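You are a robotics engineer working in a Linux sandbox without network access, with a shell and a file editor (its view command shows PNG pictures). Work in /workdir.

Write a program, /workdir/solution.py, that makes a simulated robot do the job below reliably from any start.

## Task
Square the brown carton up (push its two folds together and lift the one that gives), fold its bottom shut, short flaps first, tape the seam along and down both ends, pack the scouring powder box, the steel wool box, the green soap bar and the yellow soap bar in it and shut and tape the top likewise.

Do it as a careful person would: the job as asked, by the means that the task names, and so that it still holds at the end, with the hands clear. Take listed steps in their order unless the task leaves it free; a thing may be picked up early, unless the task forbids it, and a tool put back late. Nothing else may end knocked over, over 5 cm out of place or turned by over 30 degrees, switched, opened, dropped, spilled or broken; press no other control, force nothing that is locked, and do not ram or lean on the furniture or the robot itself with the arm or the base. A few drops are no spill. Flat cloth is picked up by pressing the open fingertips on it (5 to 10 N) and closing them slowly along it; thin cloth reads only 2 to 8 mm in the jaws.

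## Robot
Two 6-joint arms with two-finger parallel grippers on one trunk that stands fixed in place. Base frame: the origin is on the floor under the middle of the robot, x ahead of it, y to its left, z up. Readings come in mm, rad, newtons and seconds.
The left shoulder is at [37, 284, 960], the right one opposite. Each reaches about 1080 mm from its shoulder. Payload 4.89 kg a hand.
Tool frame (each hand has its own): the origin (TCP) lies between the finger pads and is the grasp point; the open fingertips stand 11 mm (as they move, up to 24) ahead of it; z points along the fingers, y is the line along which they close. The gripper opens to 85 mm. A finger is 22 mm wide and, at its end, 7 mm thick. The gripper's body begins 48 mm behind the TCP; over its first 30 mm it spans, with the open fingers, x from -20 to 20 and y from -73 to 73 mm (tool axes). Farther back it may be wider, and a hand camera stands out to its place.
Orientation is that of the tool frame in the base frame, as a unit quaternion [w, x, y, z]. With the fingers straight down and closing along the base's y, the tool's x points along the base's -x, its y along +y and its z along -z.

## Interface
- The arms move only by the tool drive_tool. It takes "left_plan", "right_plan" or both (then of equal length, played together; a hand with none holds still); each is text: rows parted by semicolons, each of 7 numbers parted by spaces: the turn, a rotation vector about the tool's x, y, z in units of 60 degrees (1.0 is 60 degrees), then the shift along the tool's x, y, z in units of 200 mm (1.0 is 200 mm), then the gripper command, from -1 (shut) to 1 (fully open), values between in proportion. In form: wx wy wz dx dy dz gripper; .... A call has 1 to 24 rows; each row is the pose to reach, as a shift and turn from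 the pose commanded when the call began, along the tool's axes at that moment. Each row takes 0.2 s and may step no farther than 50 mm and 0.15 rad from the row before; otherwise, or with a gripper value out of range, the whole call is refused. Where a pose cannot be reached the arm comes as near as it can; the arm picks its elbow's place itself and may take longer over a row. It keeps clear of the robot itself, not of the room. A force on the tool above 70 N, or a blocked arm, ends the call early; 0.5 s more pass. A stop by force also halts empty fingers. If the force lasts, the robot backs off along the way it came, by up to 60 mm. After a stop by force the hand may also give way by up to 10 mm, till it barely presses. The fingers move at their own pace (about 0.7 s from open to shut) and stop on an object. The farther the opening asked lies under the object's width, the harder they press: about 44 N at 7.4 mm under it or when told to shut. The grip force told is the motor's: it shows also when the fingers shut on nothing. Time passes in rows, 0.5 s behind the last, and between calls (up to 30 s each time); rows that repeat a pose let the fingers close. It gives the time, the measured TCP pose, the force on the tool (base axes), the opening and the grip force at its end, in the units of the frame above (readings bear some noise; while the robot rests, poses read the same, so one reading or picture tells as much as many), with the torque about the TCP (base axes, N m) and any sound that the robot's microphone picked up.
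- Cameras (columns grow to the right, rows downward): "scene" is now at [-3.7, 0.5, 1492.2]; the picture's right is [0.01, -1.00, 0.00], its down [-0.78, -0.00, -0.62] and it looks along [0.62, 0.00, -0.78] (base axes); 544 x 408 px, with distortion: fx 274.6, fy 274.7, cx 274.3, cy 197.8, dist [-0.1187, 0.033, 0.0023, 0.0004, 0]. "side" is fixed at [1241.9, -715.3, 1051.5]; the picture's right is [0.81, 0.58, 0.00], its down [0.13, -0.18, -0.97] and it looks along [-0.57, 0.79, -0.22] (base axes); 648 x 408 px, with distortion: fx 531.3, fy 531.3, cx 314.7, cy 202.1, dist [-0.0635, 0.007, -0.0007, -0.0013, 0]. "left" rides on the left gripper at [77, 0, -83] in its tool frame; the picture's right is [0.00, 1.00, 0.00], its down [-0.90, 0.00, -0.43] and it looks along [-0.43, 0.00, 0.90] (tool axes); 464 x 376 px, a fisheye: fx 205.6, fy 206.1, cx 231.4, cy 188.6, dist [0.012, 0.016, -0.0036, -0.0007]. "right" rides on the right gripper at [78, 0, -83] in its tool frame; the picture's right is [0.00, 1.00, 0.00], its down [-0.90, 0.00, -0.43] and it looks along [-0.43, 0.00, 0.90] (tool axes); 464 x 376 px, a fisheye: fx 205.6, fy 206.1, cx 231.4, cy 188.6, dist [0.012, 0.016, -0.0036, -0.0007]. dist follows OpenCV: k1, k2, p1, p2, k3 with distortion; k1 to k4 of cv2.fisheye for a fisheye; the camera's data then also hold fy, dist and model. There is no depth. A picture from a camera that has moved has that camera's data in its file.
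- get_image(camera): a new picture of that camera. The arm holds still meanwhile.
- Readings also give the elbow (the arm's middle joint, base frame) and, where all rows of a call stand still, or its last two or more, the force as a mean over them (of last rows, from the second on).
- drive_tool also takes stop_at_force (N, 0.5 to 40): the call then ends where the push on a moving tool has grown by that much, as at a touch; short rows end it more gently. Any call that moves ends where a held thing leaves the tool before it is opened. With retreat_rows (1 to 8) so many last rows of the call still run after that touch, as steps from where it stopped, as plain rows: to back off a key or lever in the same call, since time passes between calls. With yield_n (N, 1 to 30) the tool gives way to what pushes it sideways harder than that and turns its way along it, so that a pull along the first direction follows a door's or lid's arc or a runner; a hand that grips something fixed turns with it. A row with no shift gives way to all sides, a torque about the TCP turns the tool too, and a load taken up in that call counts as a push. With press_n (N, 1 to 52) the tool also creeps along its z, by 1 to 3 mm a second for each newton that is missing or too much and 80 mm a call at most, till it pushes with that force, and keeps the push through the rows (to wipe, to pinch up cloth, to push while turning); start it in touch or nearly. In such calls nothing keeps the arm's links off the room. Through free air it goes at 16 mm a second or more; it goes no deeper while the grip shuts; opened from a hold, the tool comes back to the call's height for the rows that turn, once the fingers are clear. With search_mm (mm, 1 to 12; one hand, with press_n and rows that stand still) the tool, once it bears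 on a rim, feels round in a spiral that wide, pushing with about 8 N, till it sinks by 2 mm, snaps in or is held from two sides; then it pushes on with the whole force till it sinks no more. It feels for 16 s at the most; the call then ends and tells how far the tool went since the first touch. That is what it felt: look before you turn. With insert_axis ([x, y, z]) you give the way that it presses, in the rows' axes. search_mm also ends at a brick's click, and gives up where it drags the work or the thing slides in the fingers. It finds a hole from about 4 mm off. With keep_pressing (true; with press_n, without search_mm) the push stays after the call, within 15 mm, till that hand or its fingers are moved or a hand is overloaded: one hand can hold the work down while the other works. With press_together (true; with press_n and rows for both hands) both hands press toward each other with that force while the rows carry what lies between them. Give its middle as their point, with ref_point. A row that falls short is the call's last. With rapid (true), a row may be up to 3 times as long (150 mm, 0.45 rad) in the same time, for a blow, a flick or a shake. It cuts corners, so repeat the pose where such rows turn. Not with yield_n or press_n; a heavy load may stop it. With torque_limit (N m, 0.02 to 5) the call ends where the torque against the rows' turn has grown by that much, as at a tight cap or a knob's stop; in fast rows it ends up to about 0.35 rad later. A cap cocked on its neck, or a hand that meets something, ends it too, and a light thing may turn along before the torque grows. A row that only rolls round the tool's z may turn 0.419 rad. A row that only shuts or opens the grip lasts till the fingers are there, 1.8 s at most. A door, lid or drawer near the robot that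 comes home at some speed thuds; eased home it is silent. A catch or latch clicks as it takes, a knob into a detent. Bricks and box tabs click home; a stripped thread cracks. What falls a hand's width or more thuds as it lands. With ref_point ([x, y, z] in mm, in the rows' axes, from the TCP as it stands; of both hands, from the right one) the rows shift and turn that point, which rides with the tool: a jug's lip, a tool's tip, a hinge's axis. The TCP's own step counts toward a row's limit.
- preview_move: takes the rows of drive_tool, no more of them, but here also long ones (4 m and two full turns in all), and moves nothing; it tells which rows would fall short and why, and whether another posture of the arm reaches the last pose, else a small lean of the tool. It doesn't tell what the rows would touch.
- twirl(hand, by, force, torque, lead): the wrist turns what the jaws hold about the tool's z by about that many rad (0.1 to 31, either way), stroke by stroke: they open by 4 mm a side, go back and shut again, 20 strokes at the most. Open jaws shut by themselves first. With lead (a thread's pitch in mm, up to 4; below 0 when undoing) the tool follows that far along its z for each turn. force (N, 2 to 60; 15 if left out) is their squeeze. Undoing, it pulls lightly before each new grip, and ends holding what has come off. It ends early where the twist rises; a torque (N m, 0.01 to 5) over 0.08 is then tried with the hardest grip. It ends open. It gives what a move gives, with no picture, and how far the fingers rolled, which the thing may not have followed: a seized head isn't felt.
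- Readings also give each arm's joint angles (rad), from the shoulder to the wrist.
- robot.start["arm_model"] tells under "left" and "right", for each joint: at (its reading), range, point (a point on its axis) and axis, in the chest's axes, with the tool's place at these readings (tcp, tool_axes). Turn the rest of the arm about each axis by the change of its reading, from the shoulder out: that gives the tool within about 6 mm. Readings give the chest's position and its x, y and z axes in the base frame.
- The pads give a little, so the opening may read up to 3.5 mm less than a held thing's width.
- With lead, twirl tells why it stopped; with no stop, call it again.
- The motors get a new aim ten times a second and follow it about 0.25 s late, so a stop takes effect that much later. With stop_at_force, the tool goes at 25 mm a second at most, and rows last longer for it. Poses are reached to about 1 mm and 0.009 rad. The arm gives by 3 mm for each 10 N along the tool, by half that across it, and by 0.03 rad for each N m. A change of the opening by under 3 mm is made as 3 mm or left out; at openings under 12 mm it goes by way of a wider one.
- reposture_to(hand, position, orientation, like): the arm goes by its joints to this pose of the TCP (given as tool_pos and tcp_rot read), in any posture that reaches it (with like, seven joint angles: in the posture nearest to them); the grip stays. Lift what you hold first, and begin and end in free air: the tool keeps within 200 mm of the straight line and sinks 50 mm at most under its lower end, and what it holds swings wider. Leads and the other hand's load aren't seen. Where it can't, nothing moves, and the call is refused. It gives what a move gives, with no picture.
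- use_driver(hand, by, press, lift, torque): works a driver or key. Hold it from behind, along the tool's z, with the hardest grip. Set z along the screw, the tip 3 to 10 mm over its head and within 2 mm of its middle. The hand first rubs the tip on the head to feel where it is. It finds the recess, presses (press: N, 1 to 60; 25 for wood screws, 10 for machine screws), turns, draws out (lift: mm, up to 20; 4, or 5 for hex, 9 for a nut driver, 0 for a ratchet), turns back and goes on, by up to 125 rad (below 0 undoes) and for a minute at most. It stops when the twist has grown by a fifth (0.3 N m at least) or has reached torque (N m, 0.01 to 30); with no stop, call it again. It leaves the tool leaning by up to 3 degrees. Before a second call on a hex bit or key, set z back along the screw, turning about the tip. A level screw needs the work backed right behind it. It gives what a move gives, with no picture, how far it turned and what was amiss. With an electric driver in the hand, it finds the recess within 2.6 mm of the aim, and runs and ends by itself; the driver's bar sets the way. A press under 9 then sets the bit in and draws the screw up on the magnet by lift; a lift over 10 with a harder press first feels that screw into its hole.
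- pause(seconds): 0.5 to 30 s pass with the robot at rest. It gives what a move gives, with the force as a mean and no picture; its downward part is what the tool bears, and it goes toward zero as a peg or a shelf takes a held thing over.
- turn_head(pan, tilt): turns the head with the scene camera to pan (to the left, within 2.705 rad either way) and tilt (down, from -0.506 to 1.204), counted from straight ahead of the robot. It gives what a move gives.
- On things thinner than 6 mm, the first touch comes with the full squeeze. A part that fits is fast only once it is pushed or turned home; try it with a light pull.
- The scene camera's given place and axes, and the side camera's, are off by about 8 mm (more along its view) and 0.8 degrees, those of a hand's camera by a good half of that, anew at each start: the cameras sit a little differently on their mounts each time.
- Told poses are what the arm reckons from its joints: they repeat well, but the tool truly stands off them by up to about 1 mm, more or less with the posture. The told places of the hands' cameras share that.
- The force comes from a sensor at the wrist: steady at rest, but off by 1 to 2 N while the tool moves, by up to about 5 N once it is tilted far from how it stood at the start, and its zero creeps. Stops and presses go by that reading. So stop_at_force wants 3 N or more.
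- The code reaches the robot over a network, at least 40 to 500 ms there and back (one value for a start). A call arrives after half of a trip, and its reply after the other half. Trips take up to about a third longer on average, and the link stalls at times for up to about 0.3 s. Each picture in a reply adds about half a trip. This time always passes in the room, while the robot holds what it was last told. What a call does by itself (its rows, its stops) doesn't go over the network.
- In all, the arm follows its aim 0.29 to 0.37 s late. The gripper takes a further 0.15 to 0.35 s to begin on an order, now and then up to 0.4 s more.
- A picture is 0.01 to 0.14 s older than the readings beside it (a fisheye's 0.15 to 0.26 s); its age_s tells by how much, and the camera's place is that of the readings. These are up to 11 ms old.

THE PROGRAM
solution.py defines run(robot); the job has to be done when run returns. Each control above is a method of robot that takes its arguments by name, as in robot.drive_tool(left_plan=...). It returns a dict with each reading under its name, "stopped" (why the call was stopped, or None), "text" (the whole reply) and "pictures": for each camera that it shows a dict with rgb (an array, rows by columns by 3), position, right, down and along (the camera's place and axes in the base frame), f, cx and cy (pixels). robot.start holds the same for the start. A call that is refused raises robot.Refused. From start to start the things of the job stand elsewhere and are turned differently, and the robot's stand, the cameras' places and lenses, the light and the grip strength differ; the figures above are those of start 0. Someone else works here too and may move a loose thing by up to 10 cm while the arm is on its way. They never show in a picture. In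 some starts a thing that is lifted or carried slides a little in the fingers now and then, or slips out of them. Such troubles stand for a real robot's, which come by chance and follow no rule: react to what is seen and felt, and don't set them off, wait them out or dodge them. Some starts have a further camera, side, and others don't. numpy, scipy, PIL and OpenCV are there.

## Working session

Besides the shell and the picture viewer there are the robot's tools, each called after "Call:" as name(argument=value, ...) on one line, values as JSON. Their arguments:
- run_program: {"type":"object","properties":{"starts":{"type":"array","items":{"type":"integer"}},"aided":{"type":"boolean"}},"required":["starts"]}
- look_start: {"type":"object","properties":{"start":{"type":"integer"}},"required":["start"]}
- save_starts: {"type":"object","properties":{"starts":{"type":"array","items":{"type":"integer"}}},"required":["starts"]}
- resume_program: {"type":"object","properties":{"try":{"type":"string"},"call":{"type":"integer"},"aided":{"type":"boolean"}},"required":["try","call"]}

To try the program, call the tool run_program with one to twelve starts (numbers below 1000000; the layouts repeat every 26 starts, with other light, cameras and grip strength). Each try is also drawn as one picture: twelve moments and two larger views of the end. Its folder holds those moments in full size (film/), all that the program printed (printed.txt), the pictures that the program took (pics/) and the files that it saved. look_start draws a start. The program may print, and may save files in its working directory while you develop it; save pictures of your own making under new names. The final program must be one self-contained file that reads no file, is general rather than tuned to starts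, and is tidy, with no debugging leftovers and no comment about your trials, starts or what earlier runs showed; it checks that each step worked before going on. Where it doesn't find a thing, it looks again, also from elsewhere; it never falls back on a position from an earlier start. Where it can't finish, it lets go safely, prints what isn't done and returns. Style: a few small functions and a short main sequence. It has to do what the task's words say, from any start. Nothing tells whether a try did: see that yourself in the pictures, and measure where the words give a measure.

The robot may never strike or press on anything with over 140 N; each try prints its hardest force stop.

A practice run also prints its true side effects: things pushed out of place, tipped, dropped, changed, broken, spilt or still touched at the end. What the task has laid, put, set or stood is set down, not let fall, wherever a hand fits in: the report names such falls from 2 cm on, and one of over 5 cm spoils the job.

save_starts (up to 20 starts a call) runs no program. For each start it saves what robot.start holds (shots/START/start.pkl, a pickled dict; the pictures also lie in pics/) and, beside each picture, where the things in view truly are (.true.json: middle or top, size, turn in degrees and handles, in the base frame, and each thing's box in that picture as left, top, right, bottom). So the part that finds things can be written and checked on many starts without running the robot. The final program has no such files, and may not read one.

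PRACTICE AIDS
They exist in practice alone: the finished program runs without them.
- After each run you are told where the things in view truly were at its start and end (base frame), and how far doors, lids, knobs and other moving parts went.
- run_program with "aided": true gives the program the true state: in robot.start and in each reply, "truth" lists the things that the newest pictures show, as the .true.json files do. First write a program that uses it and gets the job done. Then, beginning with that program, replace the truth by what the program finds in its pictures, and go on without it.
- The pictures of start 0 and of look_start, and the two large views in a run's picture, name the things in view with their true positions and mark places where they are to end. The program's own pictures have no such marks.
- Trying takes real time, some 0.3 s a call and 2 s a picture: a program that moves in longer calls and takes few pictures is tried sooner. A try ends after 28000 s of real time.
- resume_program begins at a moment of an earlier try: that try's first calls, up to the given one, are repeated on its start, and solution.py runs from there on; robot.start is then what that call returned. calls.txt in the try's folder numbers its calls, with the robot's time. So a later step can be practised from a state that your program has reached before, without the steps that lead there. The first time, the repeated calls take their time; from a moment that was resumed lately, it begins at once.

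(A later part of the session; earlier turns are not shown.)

```bash
cd /workdir && cat src/h_look.py src/i_square.py src/j_seal.py
```

```text
# ---------------------------------------------------------------- looking

FINDERS = {'tray': (find_tray, 0.4), 'flat carton': (find_flat_carton, 0.45), 'gun': (find_gun, 0.5),
           **{name: (functools.partial(find_good, name), 0.6) for name in GOODS}}


def look_at(bot, side, target, distance, swing):
    """A picture of a target by a hand's camera, swung round by an angle from its shoulder's side."""
    if side not in bot.free_hands():
        return bot.look(side)
    home = unit((SHOULDER * MIRROR[side] - target) * (1, 1, 0))
    options = np.array(list(itertools.product(range(-60, 61, 20), range(-5, 56, 10), (0, 60, 120))))
    sights = [(leaning(at(turn(Z, swing + round_by), home), lean), distance + more) for round_by, lean, more in options]
    poses = np.array([pose(target - far * sight, sight, home) @ turn(Y, 13) @ shift(-HAND_CAMERA) for sight, far in sights])
    joints, slack = joints_for(side, poses)
    margins = np.minimum(np.minimum(slack, bot.room(side, joints)), 45)
    bot.travel(side, poses[np.argmax(margins - abs(options - (0, 30, 0)) @ (0.1, 0.2, 0.1))],
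               None if side in bot.loads else 85)
    bot.idle.add(side)
    return bot.look(side)


def views(bot, sides, target, distance):
    """Gives ever more pictures of a target, taken from elsewhere, and the share of the usual score that will do."""
    pictures = []
    for swing, share in ((0, 1), (35, 0.8), (-35, 0.7)):
        pictures += [look_at(bot, side, target, distance + 2 * abs(swing), swing) for side in sides]
        yield pictures, share


def middle(bot, name):
    frame, low, high = bot.solids[name][0]
    return at(frame, np.add(low, high) / 2)


def locate(bot, names, distance):
    """Finds things anew, round the places where they were last."""
    target = middle(bot, names[0])
    for pictures, share in views(bot, [bot.free_hands()[0 if target[1] > 0 else -1]], target, distance):
        found = {name: FINDERS[name][0](pictures, bot.table, middle(bot, name), 200) for name in names}
        for name, (score, frame) in found.items():
            if score > share * FINDERS[name][1]:
                bot.note(name, frame)
        names = [name for name in names if bot.frame(name) is not found[name][1]]
        if not names:
            return
    raise Trouble(f'the {names[0]} is not to be seen')


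def confirm(bot, name, side):
    """Looks from where a hand is whether a thing still lies where it was found."""
    find, needed = FINDERS[name]
    score, frame = find([bot.look(side)], bot.table, middle(bot, name), 150)
    moved = gap(bot.frame(name), frame)[0]
    if score > needed:
        bot.note(name, frame)
    if score < needed / 2 or moved > 15:
        raise Trouble(f'the {name} is no longer where it was')


def locate_carton(bot, corners=(90,), doubt=2):
    """Finds the erected carton anew; gives the angle at its fold A, for which guesses and a doubt are given."""
    guess, *extent = bot.solids['carton'][0]
    for pictures, share in views(bot, (L, R), middle(bot, 'carton'), 400):
        score, frame, found = max((find_carton(pictures, bot.table, guess, extent, corner, (wide, doubt))
                                   for wide in (8, 45) for corner in corners), key=lambda result: result[0])
        if score > share * 0.5:
            outline = np.vstack(carton_faces(np.eye(4), extent, found))
            bot.note('carton', frame, [extent, (outline.min(0), outline.max(0))])
            return found
    raise Trouble('the carton is not to be seen')


def feel_table(bot):
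    """The height of the table, felt at a bare place."""
    places = at(bot.frame('table'), list(itertools.product(range(-560, 300, 30), range(-360, 130, 30), [0])))
    poses = np.array([pressing(place, -X, 15, 20)[0] for place in places])
    margins = np.array([np.minimum(ease(bot, side, poses, 20), clearance((places[:, None], 0), bot.obstacles('table')))
                        for side in (L, R)])
    hand, best = divmod(margins.argmax(), len(places))
    side = (L, R)[hand]
    bot.travel(side, shift(40 * Z) @ poses[best], 20)
    if not bot.move({side: shift(-40 * Z) @ poses[best]}, stop_at_force=4):
        raise Trouble('the table is not to be felt')
    height = bot.table + bot.aim[side][2, 3] - poses[best, 2, 3]
    bot.rise(side)
    bot.park(side)
    return height


def map_table(bot, pictures):
    table = find_table(pictures, bot.table)[1]
    leaflet = find_leaflet(pictures, table)[1]
    if table[:3, 1] @ leaflet[:3, 1] < 0:
        table = table @ turn(Z, 180)
    bot.note('clutter, wall and shelf', bot.note('table', table))
    bot.note('leaflet', leaflet @ turn(X, -25))
    for name, (find, _) in FINDERS.items():
        near = (middle(bot, 'tray'), 150) if name in GOODS else (table[:3, 3], 600)
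        bot.note(name, find(pictures[:1] if name == 'gun' else pictures, bot.table, *near)[1])


def survey(bot):
    bot.move({side: shift((1090 - bot.aim[side][2, 3]) * Z) @ bot.aim[side] for side in (L, R)})
    bot.move(PARKED)
    bot.robot.turn_head(pan=0, tilt=0.8)
    for side in (L, R):
        sights = [(Picture(bot.robot.start['pictures'][side]), tool_pose(bot.robot.start, side)), (bot.look(side), bot.tool(side))]
        bot.corrections[side] = max((camera_correction(*sight) for sight in sights), key=lambda result: result[0])[1]
    pictures = [bot.look(camera) for camera in ('scene', L, R)]
    map_table(bot, pictures)
    bot.table = feel_table(bot)
    map_table(bot, pictures)
    locate(bot, ['tray', *GOODS], 330)


# ---------------------------------------------------------------- sliding things, squaring and turning the carton


def take_stances(bot, frame, beat, up=0):
    """Takes the hands of a beat through free air to their stances, or to places above them."""
    for side, (T, opening) in beat.items():
        bot.travel(side, shift(up * Z) @ frame @ T, opening)


def play(bot, frame, beats, **options):
    """Takes the hands through beats that are told in a frame."""
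    return bot.move({side: [frame @ beat[side][0] for beat in beats] for side in beats[0]}, **options)


def press_down(bot, side, within, depth):
    """Lowers a hand till it touches, and then by a depth more."""
    if not bot.move({side: shift(-within * Z) @ bot.aim[side]}, stop_at_force=4):
        raise Trouble(f'the {side} hand found nothing to press on')
    bot.move({side: shift(-depth * Z) @ bot.aim[side]})


def slide(bot, name, goal, touches, distance):
    """Slides a thing over the table to a goal under two fingertips, and finds it anew."""
    way = [between(bot.frame(name), goal, share) for share in np.linspace(0, 1, 5)]
    side, (touch, opening) = best_touch(bot, name, way, touches)
    take_stances(bot, way[0], {side: (touch, opening)}, up=15)
    press_down(bot, side, 35, 5)
    depth = shift((bot.aim[side] - way[0] @ touch)[2, 3] * Z)
    bot.move({side: [depth @ frame @ touch for frame in way]}, pace=15)
    bot.rise(side, 20)
    locate(bot, [name], distance)


def lay_carton_ready(bot):
    locate(bot, ['flat carton'], 400)
    goal = squaring_place(bot)
    for _ in range(4):
        if close(bot.frame('flat carton'), goal, 10, 3):
            return
        slide(bot, 'flat carton', goal, FLAT_TOUCHES, 400)
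    raise Trouble('the flat carton does not slide to its place')


def bring_gun_in_reach(bot):
    locate(bot, ['gun'], 300)
    if bot.gun_home is None:
        bot.gun_home = bot.frame('gun')
    goal = gun_place(bot)
    if gap(bot.frame('gun'), goal)[0] > 10:
        slide(bot, 'gun', goal, GUN_TOUCHES, 300)


def open_carton(bot):
    """Pushes the two folds together and lifts the one that gives."""
    lay_carton_ready(bot)
    frame, push = bot.frame('flat carton'), 25 + 6 * bot.failures
    start = {L: behind_fold(0, 9), R: against_fold(385, 11.5)}
    take_stances(bot, frame, start, up=22)
    if play(bot, frame, [start], stop_at_force=6):
        raise Trouble('the fingers did not come down beside the folds')
    play(bot, frame, [{L: behind_fold(0)}])
    if not play(bot, frame, [{R: against_fold(350, 11.5)}], stop_at_force=5):
        raise Trouble('the fingers missed the folds')
    felt = frame @ shift(((inv(frame) @ bot.aim[R])[0, 3] - 381) * X)
    play(bot, felt, [{R: against_fold(370 - by, z)} for by, z in ((6, 12), (12, 23), (push, 23))], pace=3, hold=2)
    angles = (12, 16, 20, 25, 30, 40, 50, 60, 70, 78, 86)
    bot.move({L: [frame @ behind_fold(np.interp(angle, [40, 82], [0, 27]))[0] for angle in angles],
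              R: [felt @ lifting_fold(angle)[0] for angle in angles]}, pace=20)
    play(bot, felt, [{R: lifting_fold(angle, ease)} for angle, ease in ((78, 8), (58, 25), (35, 35))], pace=30)
    bot.back_off(L, R)
    del bot.solids['flat carton']
    bot.note('carton', frame @ shift(180, 0, 79) @ LYING, [TUBE])


def measure_corner(bot):
    """The angle at fold A of the opened carton, and that fold's frame."""
    corner = locate_carton(bot, (6, 30, 85), 12)
    frame = shift((bot.table - bot.frame('carton')[2, 3]) * Z) @ bot.frame('carton') @ inv(LYING)
    frame = frame @ shift((-110 - 77 * cosd(corner)) * X)
    if corner < 15:
        del bot.solids['carton']
        bot.note('flat carton', frame)
        raise Trouble('the carton still lies flat')
    return corner, frame


def overbend_walls(bot, corner, frame):
    """Pins a flap and leans the walls well past upright, since they spring back."""
    take_stances(bot, frame, {L: pinning_flap(-160, 25)})
    take_stances(bot, frame @ shift(25 * X), {R: pushing_wall(corner)})
    play(bot, frame, [{L: pinning_flap(y, 10)} for y in (-145, -110)], pace=15)
    press_down(bot, L, 20, 6)
    for start in (corner, 80, 80):
        play(bot, frame, [{R: pushing_wall(angle)} for angle in np.linspace(start, 137, 15)], hold=9)
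        play(bot, frame, [{R: pushing_wall(angle)} for angle in (130, 120, 110, 103, *range(98, 73, -2))])
    bot.back_off(L, R)
    bot.note('carton', frame @ shift(110, 0, 79) @ LYING, [TUBE])


def square_carton(bot):
    if 'flat carton' in bot.solids:
        open_carton(bot)
    for _ in range(3):
        corner, frame = measure_corner(bot)
        if corner > 86 - bot.failures:
            return
        overbend_walls(bot, corner, frame)
    raise Trouble('the carton does not stay square')


def carry_carton(bot, goal):
    """Takes the carton between the fingertips of both hands and sets it down in another frame."""
    def hands(frames, out):
        return {side: [frame @ shift(out * wall) @ T for frame in frames] for side, (wall, T) in hugs.items()}

    start, *extent = bot.solids['carton'][0]
    margin, hugs = best_hug(bot, start, goal, extent)
    if margin < -10:
        raise Trouble('the hands cannot take the carton between them')
    for side, (T,) in hands([start], 25).items():
        bot.travel(side, T, 40)
    free = bot.force(L) - bot.force(R)
    bot.move(hands([start], -2.5), pace=6, hold=2)
    log('   hug %.0f squeeze %.1f' % (margin, (bot.force(L) - bot.force(R) - free) @ start[:3, :3] @ hugs[L][0] / 2))
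    if (bot.force(L) - bot.force(R) - free) @ start[:3, :3] @ hugs[L][0] < 5:
        raise Trouble('the carton is not between the hands')
    bot.move(hands(carry_way(start, goal, extent, bot.table, 10), -2.5), pace=20)
    bot.move(hands([goal], -2.5), pace=4, hold=1)
    bot.move(hands([goal], 25), pace=8)
    bot.note('carton', goal, [extent])


def stand_carton(bot, attitude, rim):
    """Brings the carton to where it can be shut and taped, turned as given, its rim at a height."""
    locate_carton(bot)
    extent = bot.solids['carton'][0][1:]
    goal = rested(working_place(bot, rim) @ attitude, extent, bot.table)
    for stop in carry_plan(bot, bot.frame('carton'), goal, extent):
        carry_carton(bot, stop)
        locate_carton(bot)
        if not close(bot.frame('carton'), stop, 20, 8):
            raise Trouble('the carton did not come to stand where it was set')


# ---------------------------------------------------------------- folding and taping


def rim_frame(bot):
    """The frame of the carton's upper rim, with x pointing away from the robot."""
    frame = bot.frame('carton')
    return level(*frame[:3, 3] + 50.5 * Z, (yaw_of(frame) + 90) % 180 - 90)


def play_freely(bot, frame, beats, force=6):
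    if play(bot, frame, beats, stop_at_force=force):
        raise Trouble('a hand met something where it should move freely')


def push_flap(bot, side, outward, start, opening):
    """Folds a long flap from outside and stays on it."""
    rim = rim_frame(bot)
    take_stances(bot, rim @ shift(25 * outward), {side: folding(outward, 0, 55, opening)})
    play(bot, rim, [{side: folding(outward, angle, 55, opening)} for angle in np.linspace(start, 96, 10)], pace=8, hold=2)


def fold_flaps(bot):
    """Folds the short flaps and holds them down while the first long flap is folded over them."""
    locate_carton(bot)
    rim = rim_frame(bot)
    take_stances(bot, rim, folding_short_flaps(-25), up=65)
    play_freely(bot, rim, [folding_short_flaps(-25)])
    play(bot, rim, [folding_short_flaps(angle) for angle in np.linspace(-10, 97, 16)], hold=2)
    if (bot.tool(L) - bot.aim[L])[2, 3] > 14:
        raise Trouble('the short flap does not fold down')
    play(bot, rim, [{R: spanning_flaps(z)} for z in (-4, -7)], pace=5, hold=2)
    bot.back_off(L)
    take_stances(bot, rim @ shift(-45, 0, 20), {L: pinching_flap(0)})
    play_freely(bot, rim, [{L: pinching_flap(0), R: spanning_flaps(-7)}])
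    if not 1 < bot.grip(L, 0) < 8:
        raise Trouble('the long flap is not between the fingers')
    play(bot, rim, [{L: pinching_flap(angle)} for angle in range(5, 56, 5)])
    bot.grip(L, 40)
    bot.move({L: rim @ shift(-50, 0, 10) @ pinching_flap(40)[0]})
    push_flap(bot, L, Y, 10, 60)
    bot.holding_down.add(L)
    bot.rise(R, 100)


def hold_flaps(bot, stance, depth):
    """The left hand presses the long flaps down in a stance; where it stands otherwise, it steps over."""
    rim, (above, opening) = rim_frame(bot), stance(55)
    if not close(bot.aim[L], rim @ stance(0)[0], 25, 10):
        bot.rise(L, 30)
        bot.move({L: rim @ shift(8 * Y) @ above}, {L: opening})
    play(bot, rim, [{L: stance(-depth)}], pace=12, hold=1)


def shut_flaps(bot, extent):
    """Folds the second long flap; the left hand then holds both long flaps down."""
    rim = rim_frame(bot)
    play(bot, rim, [{L: folding(Y, 100, 55, 60)}])
    push_flap(bot, R, -Y, 0, 40)
    hold_flaps(bot, straddling_seam, 4)
    bot.back_off(R)
    bot.note('carton', bot.frame('carton'), [extent])
    locate_carton(bot)


def take(bot, side, name, grasp, width, squeeze, spheres):
    """Lowers a hand onto a thing, grips it and lifts it."""
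    frame = bot.frame(name)
    play_freely(bot, frame, [{side: (grasp, None)}])
    if abs(bot.grip(side, width - squeeze) - width) > 5:
        raise Trouble(f'the {name} is not between the fingers')
    bot.loads[side] = Load(name, frame, grasp, spheres)
    del bot.solids[name]
    bot.move({side: shift(50 * Z) @ bot.aim[side]}, pace=10)


def put_back(bot, side):
    """Sets what a hand holds down where it was taken."""
    name, frame, grasp, _ = bot.loads[side]
    bot.travel(side, shift(40 * Z) @ frame @ grasp)
    bot.move({side: shift(-10 * Z) @ frame @ grasp}, stop_at_force=8)
    del bot.loads[side]
    bot.grip(side, bot.width(side) + 25)
    bot.rise(side)
    bot.idle.add(side)
    bot.note(name, frame)


def take_gun(bot):
    bring_gun_in_reach(bot)
    take_stances(bot, bot.frame('gun'), {R: (GRASP, 50)}, up=50)
    confirm(bot, 'gun', R)
    take_stances(bot, bot.frame('gun'), {R: (GRASP, 50)}, up=45)
    take(bot, R, 'gun', GRASP, 22, 22, GUN_LOAD)


def gun_in_hand(bot):
    """Where the gun sits in the fingers, as the pose of the tool in the gun's frame."""
    def grasp(slide, sag, droop):
        return inv(shift(slide, 0, sag) @ turn(Y, droop, GRASP[:3, 3])) @ GRASP

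    picture = bot.look(R)
    score, numbers = best_fit([picture], lambda *numbers: [at(bot.tool(R) @ inv(grasp(*numbers)), f) for f in GUN],
                              np.zeros(3), (4, 2, 4), RED, pitch=4)
    log('   in hand', score, numbers)
    if score < 0.3:
        raise Trouble('the tape gun is not to be seen in the hand')
    return grasp(*numbers)


def roll(bot, poses, way, force, give):
    """Rolls the gun through poses, pressed along a way with a force; it gives by so many mm a newton."""
    bot.move({R: shift(-8 * way) @ poses[0]}, pace=15, hold=3)
    free, depth, bot.sounds = bot.force(R), -3, ''
    for T in poses:
        for _ in range(8):
            bot.move({R: shift(depth * way) @ T}, pace=12, hold=2)
            lack = force + 0.7 * bot.failures - (free - bot.force(R)) @ way
            depth += give * lack
            if lack < 0.15 * force:
                break
        else:
            raise Trouble('the roller does not bear on the carton')
    log('   rolled', bot.sounds, 'depth %.1f' % depth)
    if not bot.failures and bot.sounds.count('rip') < 0.5 * len(poses):
        raise Trouble('no tape comes off the roll')
    return depth


def tape_seam(bot):
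    """Lays one strip up the far end, along the seam and down the near end, and cuts it there."""
    def gun(*places):
        return [rim @ rolling(*place)[0] @ inv(GRASP) @ grasp for place in places]

    rim, grasp = rim_frame(bot), GRASP
    take_gun(bot)
    hold_flaps(bot, straddling_seam, 7)
    bot.travel(R, *gun((150, -43, 93)))
    grasp = gun_in_hand(bot)
    roll(bot, gun(*[(128, z, 93) for z in (-43, -31, -19, -7)]), -rim[:3, 0], 5.5, 1)
    bot.move({R: gun((126, 3, 93), (127, 15, 93), (118, 21, 93))}, pace=8)
    roll(bot, gun(*[(x, 14, 90) for x in (104, 82, 60)]), -Z, 8, 0.4)
    hold_flaps(bot, beside_seam, 6)
    roll(bot, gun(*[(x, 14, np.interp(x, [-104, 60], [50, 90])) for x in np.linspace(60, -104, 6)]), -Z, 8, 0.4)
    bot.move({R: gun((-112, 15, 50), (-125, 15, 40), (-132, 3, 30))}, pace=20)
    depth = roll(bot, gun(*[(-128, z, 25) for z in (-7, -19, -31, -42)]), rim[:3, 0], 5.5, 0.8)
    for pitch in (40, 48, 52, 56, 60):
        if not bot.sounds.endswith('snap'):
            bot.move({R: gun((depth - 129, -39, pitch))}, pace=6)
    bot.move({R: gun((-170, -30, 54))}, pace=15)
    log('   cut', bot.sounds)
    bot.holding_down.clear()
    bot.back_off(L)
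```

```bash
cd /workdir && cat src/k_pack.py src/z_main.py dev/dbg.py dev/main.py dev/world.py dev/s.sh dev/l.sh dev/ed.py
```

```text
# ---------------------------------------------------------------- packing

# The goods go in two stacks on the carton's middle line: distance along it, and height over the table.
SLOTS = dict(zip(GOODS, ((50, 8), (50, 46), (-53, 8), (-53, 38))))
WALLS = ([((x, -95, -103), (x + 4, 95, 76)) for x in (-114, 110)]
         + [((-114, y, -103), (114, y + 4, 76)) for y in (-99, 95)])


def slot_of(bot, name):
    along, height = SLOTS[name]
    return rim_frame(bot) @ shift(along, 0, height - 103)


def best_grasp(bot, name, sides):
    """The hand and the grasp for a good, and whether it goes into its slot turned round."""
    options = list(itertools.product(range(-18, 19, 6), range(-35, 36, 5), (0, 180), (0, 180)))
    grasps = np.array([turn(Z, flip) @ shift(along, 0, 10) @ pressing((0, 0, 0), X, lean, 55)[0]
                       for along, lean, flip, _ in options])
    turns = np.array([turn(Z, option[3]) for option in options])
    stations = ([(shift(up * Z) @ bot.frame(name), 'walls') for up in (0, 70)]
                + [(shift(up * Z) @ slot_of(bot, name) @ turns, 'carton') for up in (0, 100, 200)])
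    bot.note('walls', rim_frame(bot), WALLS)
    margins = [least([ease(bot, side, frame @ grasps, 65, [name, left_out]) for frame, left_out in stations])
               for side in sides]
    del bot.solids['walls']
    merits = np.minimum(margins, 12) + np.divide(margins, 4) - abs(np.array(options)) @ (0.15, 0.05, 0, 0)
    hand, best = divmod(merits.argmax(), len(options))
    log('   grasp', sides[hand], options[best], '%.0f' % margins[hand][best])
    return sides[hand], grasps[best], turns[best]


def take_good(bot, name):
    """Picks a good up; gives the hand, and the pose of its tool in the frame of the good's slot."""
    length, width, height = GOODS[name][1]
    locate(bot, [name], 300)
    side, grasp, _ = best_grasp(bot, name, (L, R))
    take_stances(bot, bot.frame(name), {side: (grasp, width + 20)}, up=70)
    confirm(bot, name, side)
    side, grasp, turned = best_grasp(bot, name, [side])
    take_stances(bot, bot.frame(name), {side: (grasp, width + 20)}, up=45)
    spheres = np.c_[at(inv(grasp), [(x * (length / 2 - 22), 0, height / 2) for x in (-1, 1)]), [35, 35]]
    take(bot, side, name, grasp, width, 2.5, spheres)
    return side, turned @ grasp


def pack(bot, name):
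    side, grasp = take_good(bot, name)
    over = shift((205 - SLOTS[name][1]) * Z)
    bot.travel(side, over @ slot_of(bot, name) @ grasp)
    locate_carton(bot)
    bot.park(OTHER[side])
    slot = slot_of(bot, name)
    bot.move({side: over @ slot @ grasp})
    bot.move({side: shift(-15 * Z) @ slot @ grasp}, stop_at_force=4)
    log('   set at %.1f' % (bot.aim[side] - slot @ grasp)[2, 3])
    if gap(bot.aim[side], slot @ grasp)[0] > 12:
        raise Trouble(f'the {name} does not go down into the carton')
    del bot.loads[side]
    bot.note(name, slot)
    bot.grip(side, bot.width(side) + 10)
    bot.move({side: over @ slot @ grasp}, pace=25)
    bot.idle.add(side)
    score = find_good(name, [bot.look(side)], slot[2, 3] - TRAY_FLOOR, slot[:3, 3], 30)[0]
    log('   packed %.2f' % score)
    if score < 0.4:
        raise Trouble(f'the {name} does not lie in the carton')


def return_gun(bot):
    """Slides the tape gun back to where it lay at first."""
    locate(bot, ['gun'], 300)
    for _ in range(3):
        distance, angle = gap(bot.frame('gun'), bot.gun_home)
        log('   gun from home %.0f %.0f' % (distance, angle))
        if distance < 35 and angle < 20:
            return
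        goal = between(bot.gun_home, bot.frame('gun'), min(20 / distance, 10 / (angle + 1)))
        slide(bot, 'gun', goal, GUN_TOUCHES, 300)
    raise Trouble('the tape gun is not back in its place')


# ---------------------------------------------------------------- the job

STEPS = [('look round', survey),
         ('lay the flat carton ready', lay_carton_ready),
         ('draw the tape gun nearer', bring_gun_in_reach),
         ('square the carton up', square_carton),
         ('turn its bottom up', stand_carton, UPSIDE_DOWN, 177),
         ('bring the tape gun in reach', bring_gun_in_reach),
         ('fold the bottom flaps', fold_flaps),
         ('shut the bottom', shut_flaps, OPEN_BOX),
         ('tape the bottom', tape_seam),
         ('put the tape gun down', put_back, R),
         ('turn the carton upright', stand_carton, np.eye(4), 103),
         *[('pack the ' + name, pack, name) for name in GOODS],
         ('bring the tape gun in reach again', bring_gun_in_reach),
         ('fold the top flaps', fold_flaps),
         ('shut the top', shut_flaps, SHUT_BOX),
         ('tape the top', tape_seam),
         ('put the tape gun down again', put_back, R),
         ('slide the tape gun back', return_gun),
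         ('clear the hands', Bot.park, L, R)]


def withdraw(bot):
    """Draws the hands back from their work, except one that holds flaps down."""
    for side in {L, R} - bot.idle - bot.holding_down:
        with contextlib.suppress(Trouble):
            if side not in bot.loads:
                bot.grip(side, np.clip(bot.width(side) + 8, 40, 85))
            bot.back_off(side, by=25)
            bot.rise(side, max(0, bot.table + 230 - bot.aim[side][2, 3]))
        bot.idle.add(side)
    for side in list(bot.loads):
        put_back(bot, side)


def perform(bot, step, *arguments):
    """Does a step, and tries it again where it does not work."""
    for bot.failures in range(4):
        try:
            return step(bot, *arguments)
        except Trouble as trouble:
            log('   RETRY', bot.robot.n, step.__name__, trouble, loud=True)
            if bot.failures == 3:
                raise
            withdraw(bot)


def let_go(bot):
    bot.holding_down.clear()
    with contextlib.suppress(Trouble):
        withdraw(bot)
        bot.park(L, R)


def run(robot):
    bot = Bot(robot)
    for done, (_, *step) in enumerate(STEPS):
        try:
            perform(bot, *step)
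        except Trouble as trouble:
            let_go(bot)
            print(f'Stopped, since {trouble}. Not done:', '; '.join(name for name, *_ in STEPS[done:]))
            return
    print('The carton is packed and taped shut.')
# ---- development aids (not part of the final program)
import pickle, time
np.set_printoptions(precision=1, suppress=True, linewidth=200)
TRUTH = {}
VERBOSE = [True]
class Spy:
    def __init__(self, robot):
        self.r = robot; self.start = robot.start; self.Refused = robot.Refused; self.n = 0; self.log = open('log.txt', 'w'); self.note(robot.start)
    def note(self, r):
        if 'pictures' not in r or not r['pictures']: TRUTH.clear()
        for t in r.get('truth') or []: TRUTH[t['name']] = t
    def __getattr__(self, name):
        def call(**k):
            r = getattr(self.r, name)(**k); self.n += 1; self.note(r)
            if name == 'get_image':
                pickle.dump({a: b for a, b in r.items()}, open('look_%03d_%s.pkl' % (self.n, k['camera']), 'wb'))
                self.log.write('#%d look %s\n' % (self.n, k['camera']))
            if name == 'drive_tool':
                msg = '#%d t=%.0f' % (self.n, r['time'])
                for s in ('left', 'right'):
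                    if s + '_plan' in k or np.linalg.norm(r[s + '_wrist_force']) > 5:
                        msg += ' | %s%s %s F%s w%.0f%s' % (s[0], k.get(s + '_plan', '').count(';') + 1 if s + '_plan' in k else '-', np.round(r[s + '_tool_pos']).astype(int), np.array(r[s + '_wrist_force']), r[s + '_gripper_width'], 'g%.0f' % r[s + '_gripper_force'] if r[s + '_gripper_force'] > 3 else '')
                st = r['stopped'] or ''
                msg += ' ' + ('touch' if 'was asked' in st else st[:90]) + ' ' + r.get('heard', '') + ''.join(' %s: %s' % (a[:25], str(b)[:150]) for a, b in r.items() if 'out of reach' in a)
                self.log.write(msg + '\n')
                if VERBOSE[0]: _print(msg)
            self.log.flush()
            return r
        return call
_print = print
def state(bot, cams=('side',), show=('brown carton',)):
    TRUTH.clear()
    for c in cams: bot.robot.get_image(camera=c)
    out = []
    for n, t in sorted(TRUTH.items()):
        if 'now' in t and abs(t['now']) > 0.5: out.append('%s=%.0f' % (''.join(w[:2] for w in n.split()[2:4]), t['now']))
        elif n in show: out.append('%s %s y%s t%s' % (n[-10:], t['centre'], t['yaw'], t['tilt']))
    print('   STATE', ' '.join(out))
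def floor(bot, z):
    bot.table = z; bot.solids['table'] = [(shift(0, 0, z), (200, -2000, -500), (2000, 2000, 0))]
def heading(az, tilt): return np.array([sind(tilt) * cosd(az), sind(tilt) * sind(az), -cosd(tilt)])

import base64, traceback
class NP(pickle.Pickler): pass
def xy(F): return '(%.0f %.0f %.1f)' % (F[0, 3], F[1, 3], yaw_of(F))
def true_carton():
    g = lambda n: TRUTH.get('brown carton' + n)
    f, b, l, r = (g(n) for n in ('', ' back wall', ' left wall', ' right wall'))
    cs = [np.add(p['centre'], q['centre']) / 2 for p, q in ((f, b), (l, r)) if p and q]
    return np.mean(cs, 0) if cs else None, (l or r or {}).get('now')
def angles():
    return ' '.join('%s=%.0f' % (''.join(w[:2] for w in n.split()[2:4]), t['now']) for n, t in sorted(TRUTH.items()) if 'now' in t and abs(t['now']) > 2 and 'flap' in n)
def log(*a, loud=False):
    msg = ' '.join(map(str, a)); SPY[0].log.write(msg + '\n'); SPY[0].log.flush()
    if loud or VERBOSE[0]: _print(msg)
SPY = [None]
def wrap_finder(name, f):
    def g(*a):
        sc, F = f(*a); e = ''
        t = TRUTH.get({'tray': 'blue tray', 'gun': 'red tape gun', 'flat carton': 'brown carton'}.get(name, name))
        if t:
            D = inv(level(*t['centre'], t['yaw']) @ shift(-110 * (name == 'flat carton'), 0, 0)) @ F
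            e = 'e(%.0f %.0f %.1f)' % (D[0, 3], D[1, 3], (yaw_of(D) + 45) % 90 - 45)
        log('   find', name, '%.2f' % sc, xy(F), e); return sc, F
    return g
for _n in FINDERS: FINDERS[_n] = (wrap_finder(_n, FINDERS[_n][0]),) + FINDERS[_n][1:]
_fc = find_carton
def find_carton(*a):
    r = _fc(*a); c, an = true_carton()
    if r[0] < BEST.get(SPY[0].n, -1) + 0.005: return r
    BEST[SPY[0].n] = r[0]
    pickle.dump(([(p.data, p.eye) for p in a[0]], a[1:], r, dict(TRUTH)), open('carton_%03d.pkl' % SPY[0].n, 'wb'))
    log('   carton %.2f' % r[0], r[1][:3, 3].round(), 'corner %.1f' % r[2], an, 'e', None if c is None else (r[1][:3, 3] - c).round(), angles()); return r
BEST = {}
def frozen(bot): return {**{a: b for a, b in bot.__dict__.items() if a not in ('robot', 'reply')}, 'loads': {a: tuple(b) for a, b in bot.loads.items()}}
def run(robot):
    bot = Bot(Spy(robot)); SPY[0] = bot.robot
    if STATE: bot.__dict__.update(pickle.loads(base64.b64decode(STATE))); bot.robot.n = bot.calls; bot.loads = {a: Load(*b) for a, b in bot.loads.items()}
    for k, (name, step, *arguments) in enumerate(STEPS):
        if k < FIRST: continue
        bot.calls = bot.robot.n
        pickle.dump(frozen(bot), open('state_%d.pkl' % k, 'wb'))
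        log('STEP', k, name, 'call', bot.calls, 't=%.0f' % bot.reply['time'])
        if k > LAST: return
        try: PERFORM(bot, step, *arguments)
        except Trouble as t:
            log('FAILED step', k, name, 'call', bot.robot.n, t, traceback.format_exc().splitlines()[-5].strip()[:100], loud=True); return
    log('ALL DONE t=%.0f' % bot.reply['time'], loud=True)
    bot.calls = bot.robot.n
    pickle.dump(frozen(bot), open('state_%d.pkl' % len(STEPS), 'wb'))
PERFORM = globals().get('perform') or (lambda bot, step, *a: step(bot, *a))
exec(open('/workdir/dev/dv.py').read())
W=pickle.load(open('/workdir/tmp/worlds.pkl','rb'))
class Fake:
    def __init__(s,i): s.start=start(i)
def world(i):
    w=dict(W[i]); T=truth(i); bot=Bot(Fake(i)); tb=w['table']; z=tb[2,3]
    if (inv(tb)@w['leaflet'])[1,1]<0: tb=tb@turn(Z,180)
    p=at(inv(tb),w['tray'][:3,3])[:2]-(152-600,236-400)
    if norm(p)>45: tb=tb@shift(*p,0)
    w['table']=tb; bot.table=z
    for n,F in (('table',tb),('clutter, wall and shelf',tb),('leaflet',w['leaflet']@turn(X,-25)),('tray',w['tray']),('gun',w['gun']),('flat carton',w['flat'])): bot.note(n,F)
    g=GUNS.get(i) or ('red tape gun' in T and (*T['red tape gun']['centre'][:2],T['red tape gun']['yaw']))
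    if g: bot.note('gun',level(g[0],g[1],z,yaw_of(w['gun'])+(g[2]-yaw_of(w['gun'])+45)%90-45))
    for n,(_,s) in GOODS.items():
        t=T[n]; bot.note(n,level(*t['centre'][:2],z+4,t['yaw']+90))
    return bot,w
def xy(F): return '(%4.0f %4.0f %4.0f)'%(F[0,3],F[1,3],yaw_of(F))
def names(beats,tag=''):
    out=[]
    for k,b in enumerate(beats):
        for s in b: out+=[f'{tag}{k}{s[0]}']
        if len(b)==2: out.append(f'{tag}{k}sep')
    return out
def tight(m,nm,k=5):
    m=np.array(m)[:,0]; return ' '.join('%s=%.0f'%(nm[j],m[j]) for j in np.argsort(m)[:k])
GUNS={6:(1106,3,83),8:(1068,193,97),11:(1098,89,105),14:(1047,-74,79),15:(1090,196,112),21:(1100,-64,78),1:(1152,-357,38)}
def face(K): k=abs(K[2,:3]).argmax(); return 'uvw'[k]+'-+'[int(K[2,k]>0)]
def desc(K): return '%s(%.0f %.0f %.0f)'%(face(K),K[0,3],K[1,3],(np.degrees(np.arctan2(*K[1::-1,0 if abs(K[2,0])<.5 else 2]))+90)%180-90)
def why(bot,s,T,o,without=(),load=(),lim=35):
    j,sl=joints_for(s,T); c,r=body(s,j,o,load); out='sl%.0f'%sl
    for n,so in bot.solids.items():
        if n in without: continue
        d=clearance((c[:,None],r[:,None]),so); d[:8]+=100*(n in('table','tray'))
        if d.min()<lim: out+=' %s:%.0f#%d'%(n[:8],d.min(),d.argmin())
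    return out
def state(run,k):
    bot=Bot(Fake(0)); bot.__dict__.update(pickle.load(open(sorted(glob.glob(f'/workdir/runs/{run}*'))[0]+f'/state_{k}.pkl','rb'))); bot.loads={a:Load(*b) for a,b in bot.loads.items()}; return bot
#!/bin/bash
# s.sh run : summary of a log
dev/l.sh $1 "${2:-.}" 200 | grep -v "^#" | sed -e 's/ \(babo\|frbo\|lebo\|ribo\|bato\)=.*//' -e 's/^STEP \([0-9]*\) .* call/\nS\1/' -e 's/ find \(....\)[a-z ]* \([0-9.]*\) ([^)]*)/ \1 \2/' -e 's/ carton \([0-9.]*\) \[[^]]*\] corner/ C\1/' -e 's/\. / /g; s/\.\]/]/g; s/rip/r/g' | tr '\n' '~' | sed -e 's/~~/\n/g' -e 's/ *~/;/g'; echo
#!/bin/bash
# l.sh run [from-pattern] : compact log
f=$(ls -d /workdir/runs/$1* | head -1)/log.txt
awk "/${2:-.}/{p=1} p" $f | grep -v " look " | sed -e 's/  */ /g' -e 's/\[ /[/g' -e 's/stopped in row.*held thing left.*/LEFT/' | sed -e 's/| l- \[[^]]*\] F\[[^ ]* [^ ]* \([^]]*\)\] w[0-9g]*/L\1/' | cut -c1-${3:-230}
def sub(f,a,b):
    f='/workdir/'+f; s=open(f).read(); assert s.count(a)==1,(f,a,s.count(a)); open(f,'w').write(s.replace(a,b))
```

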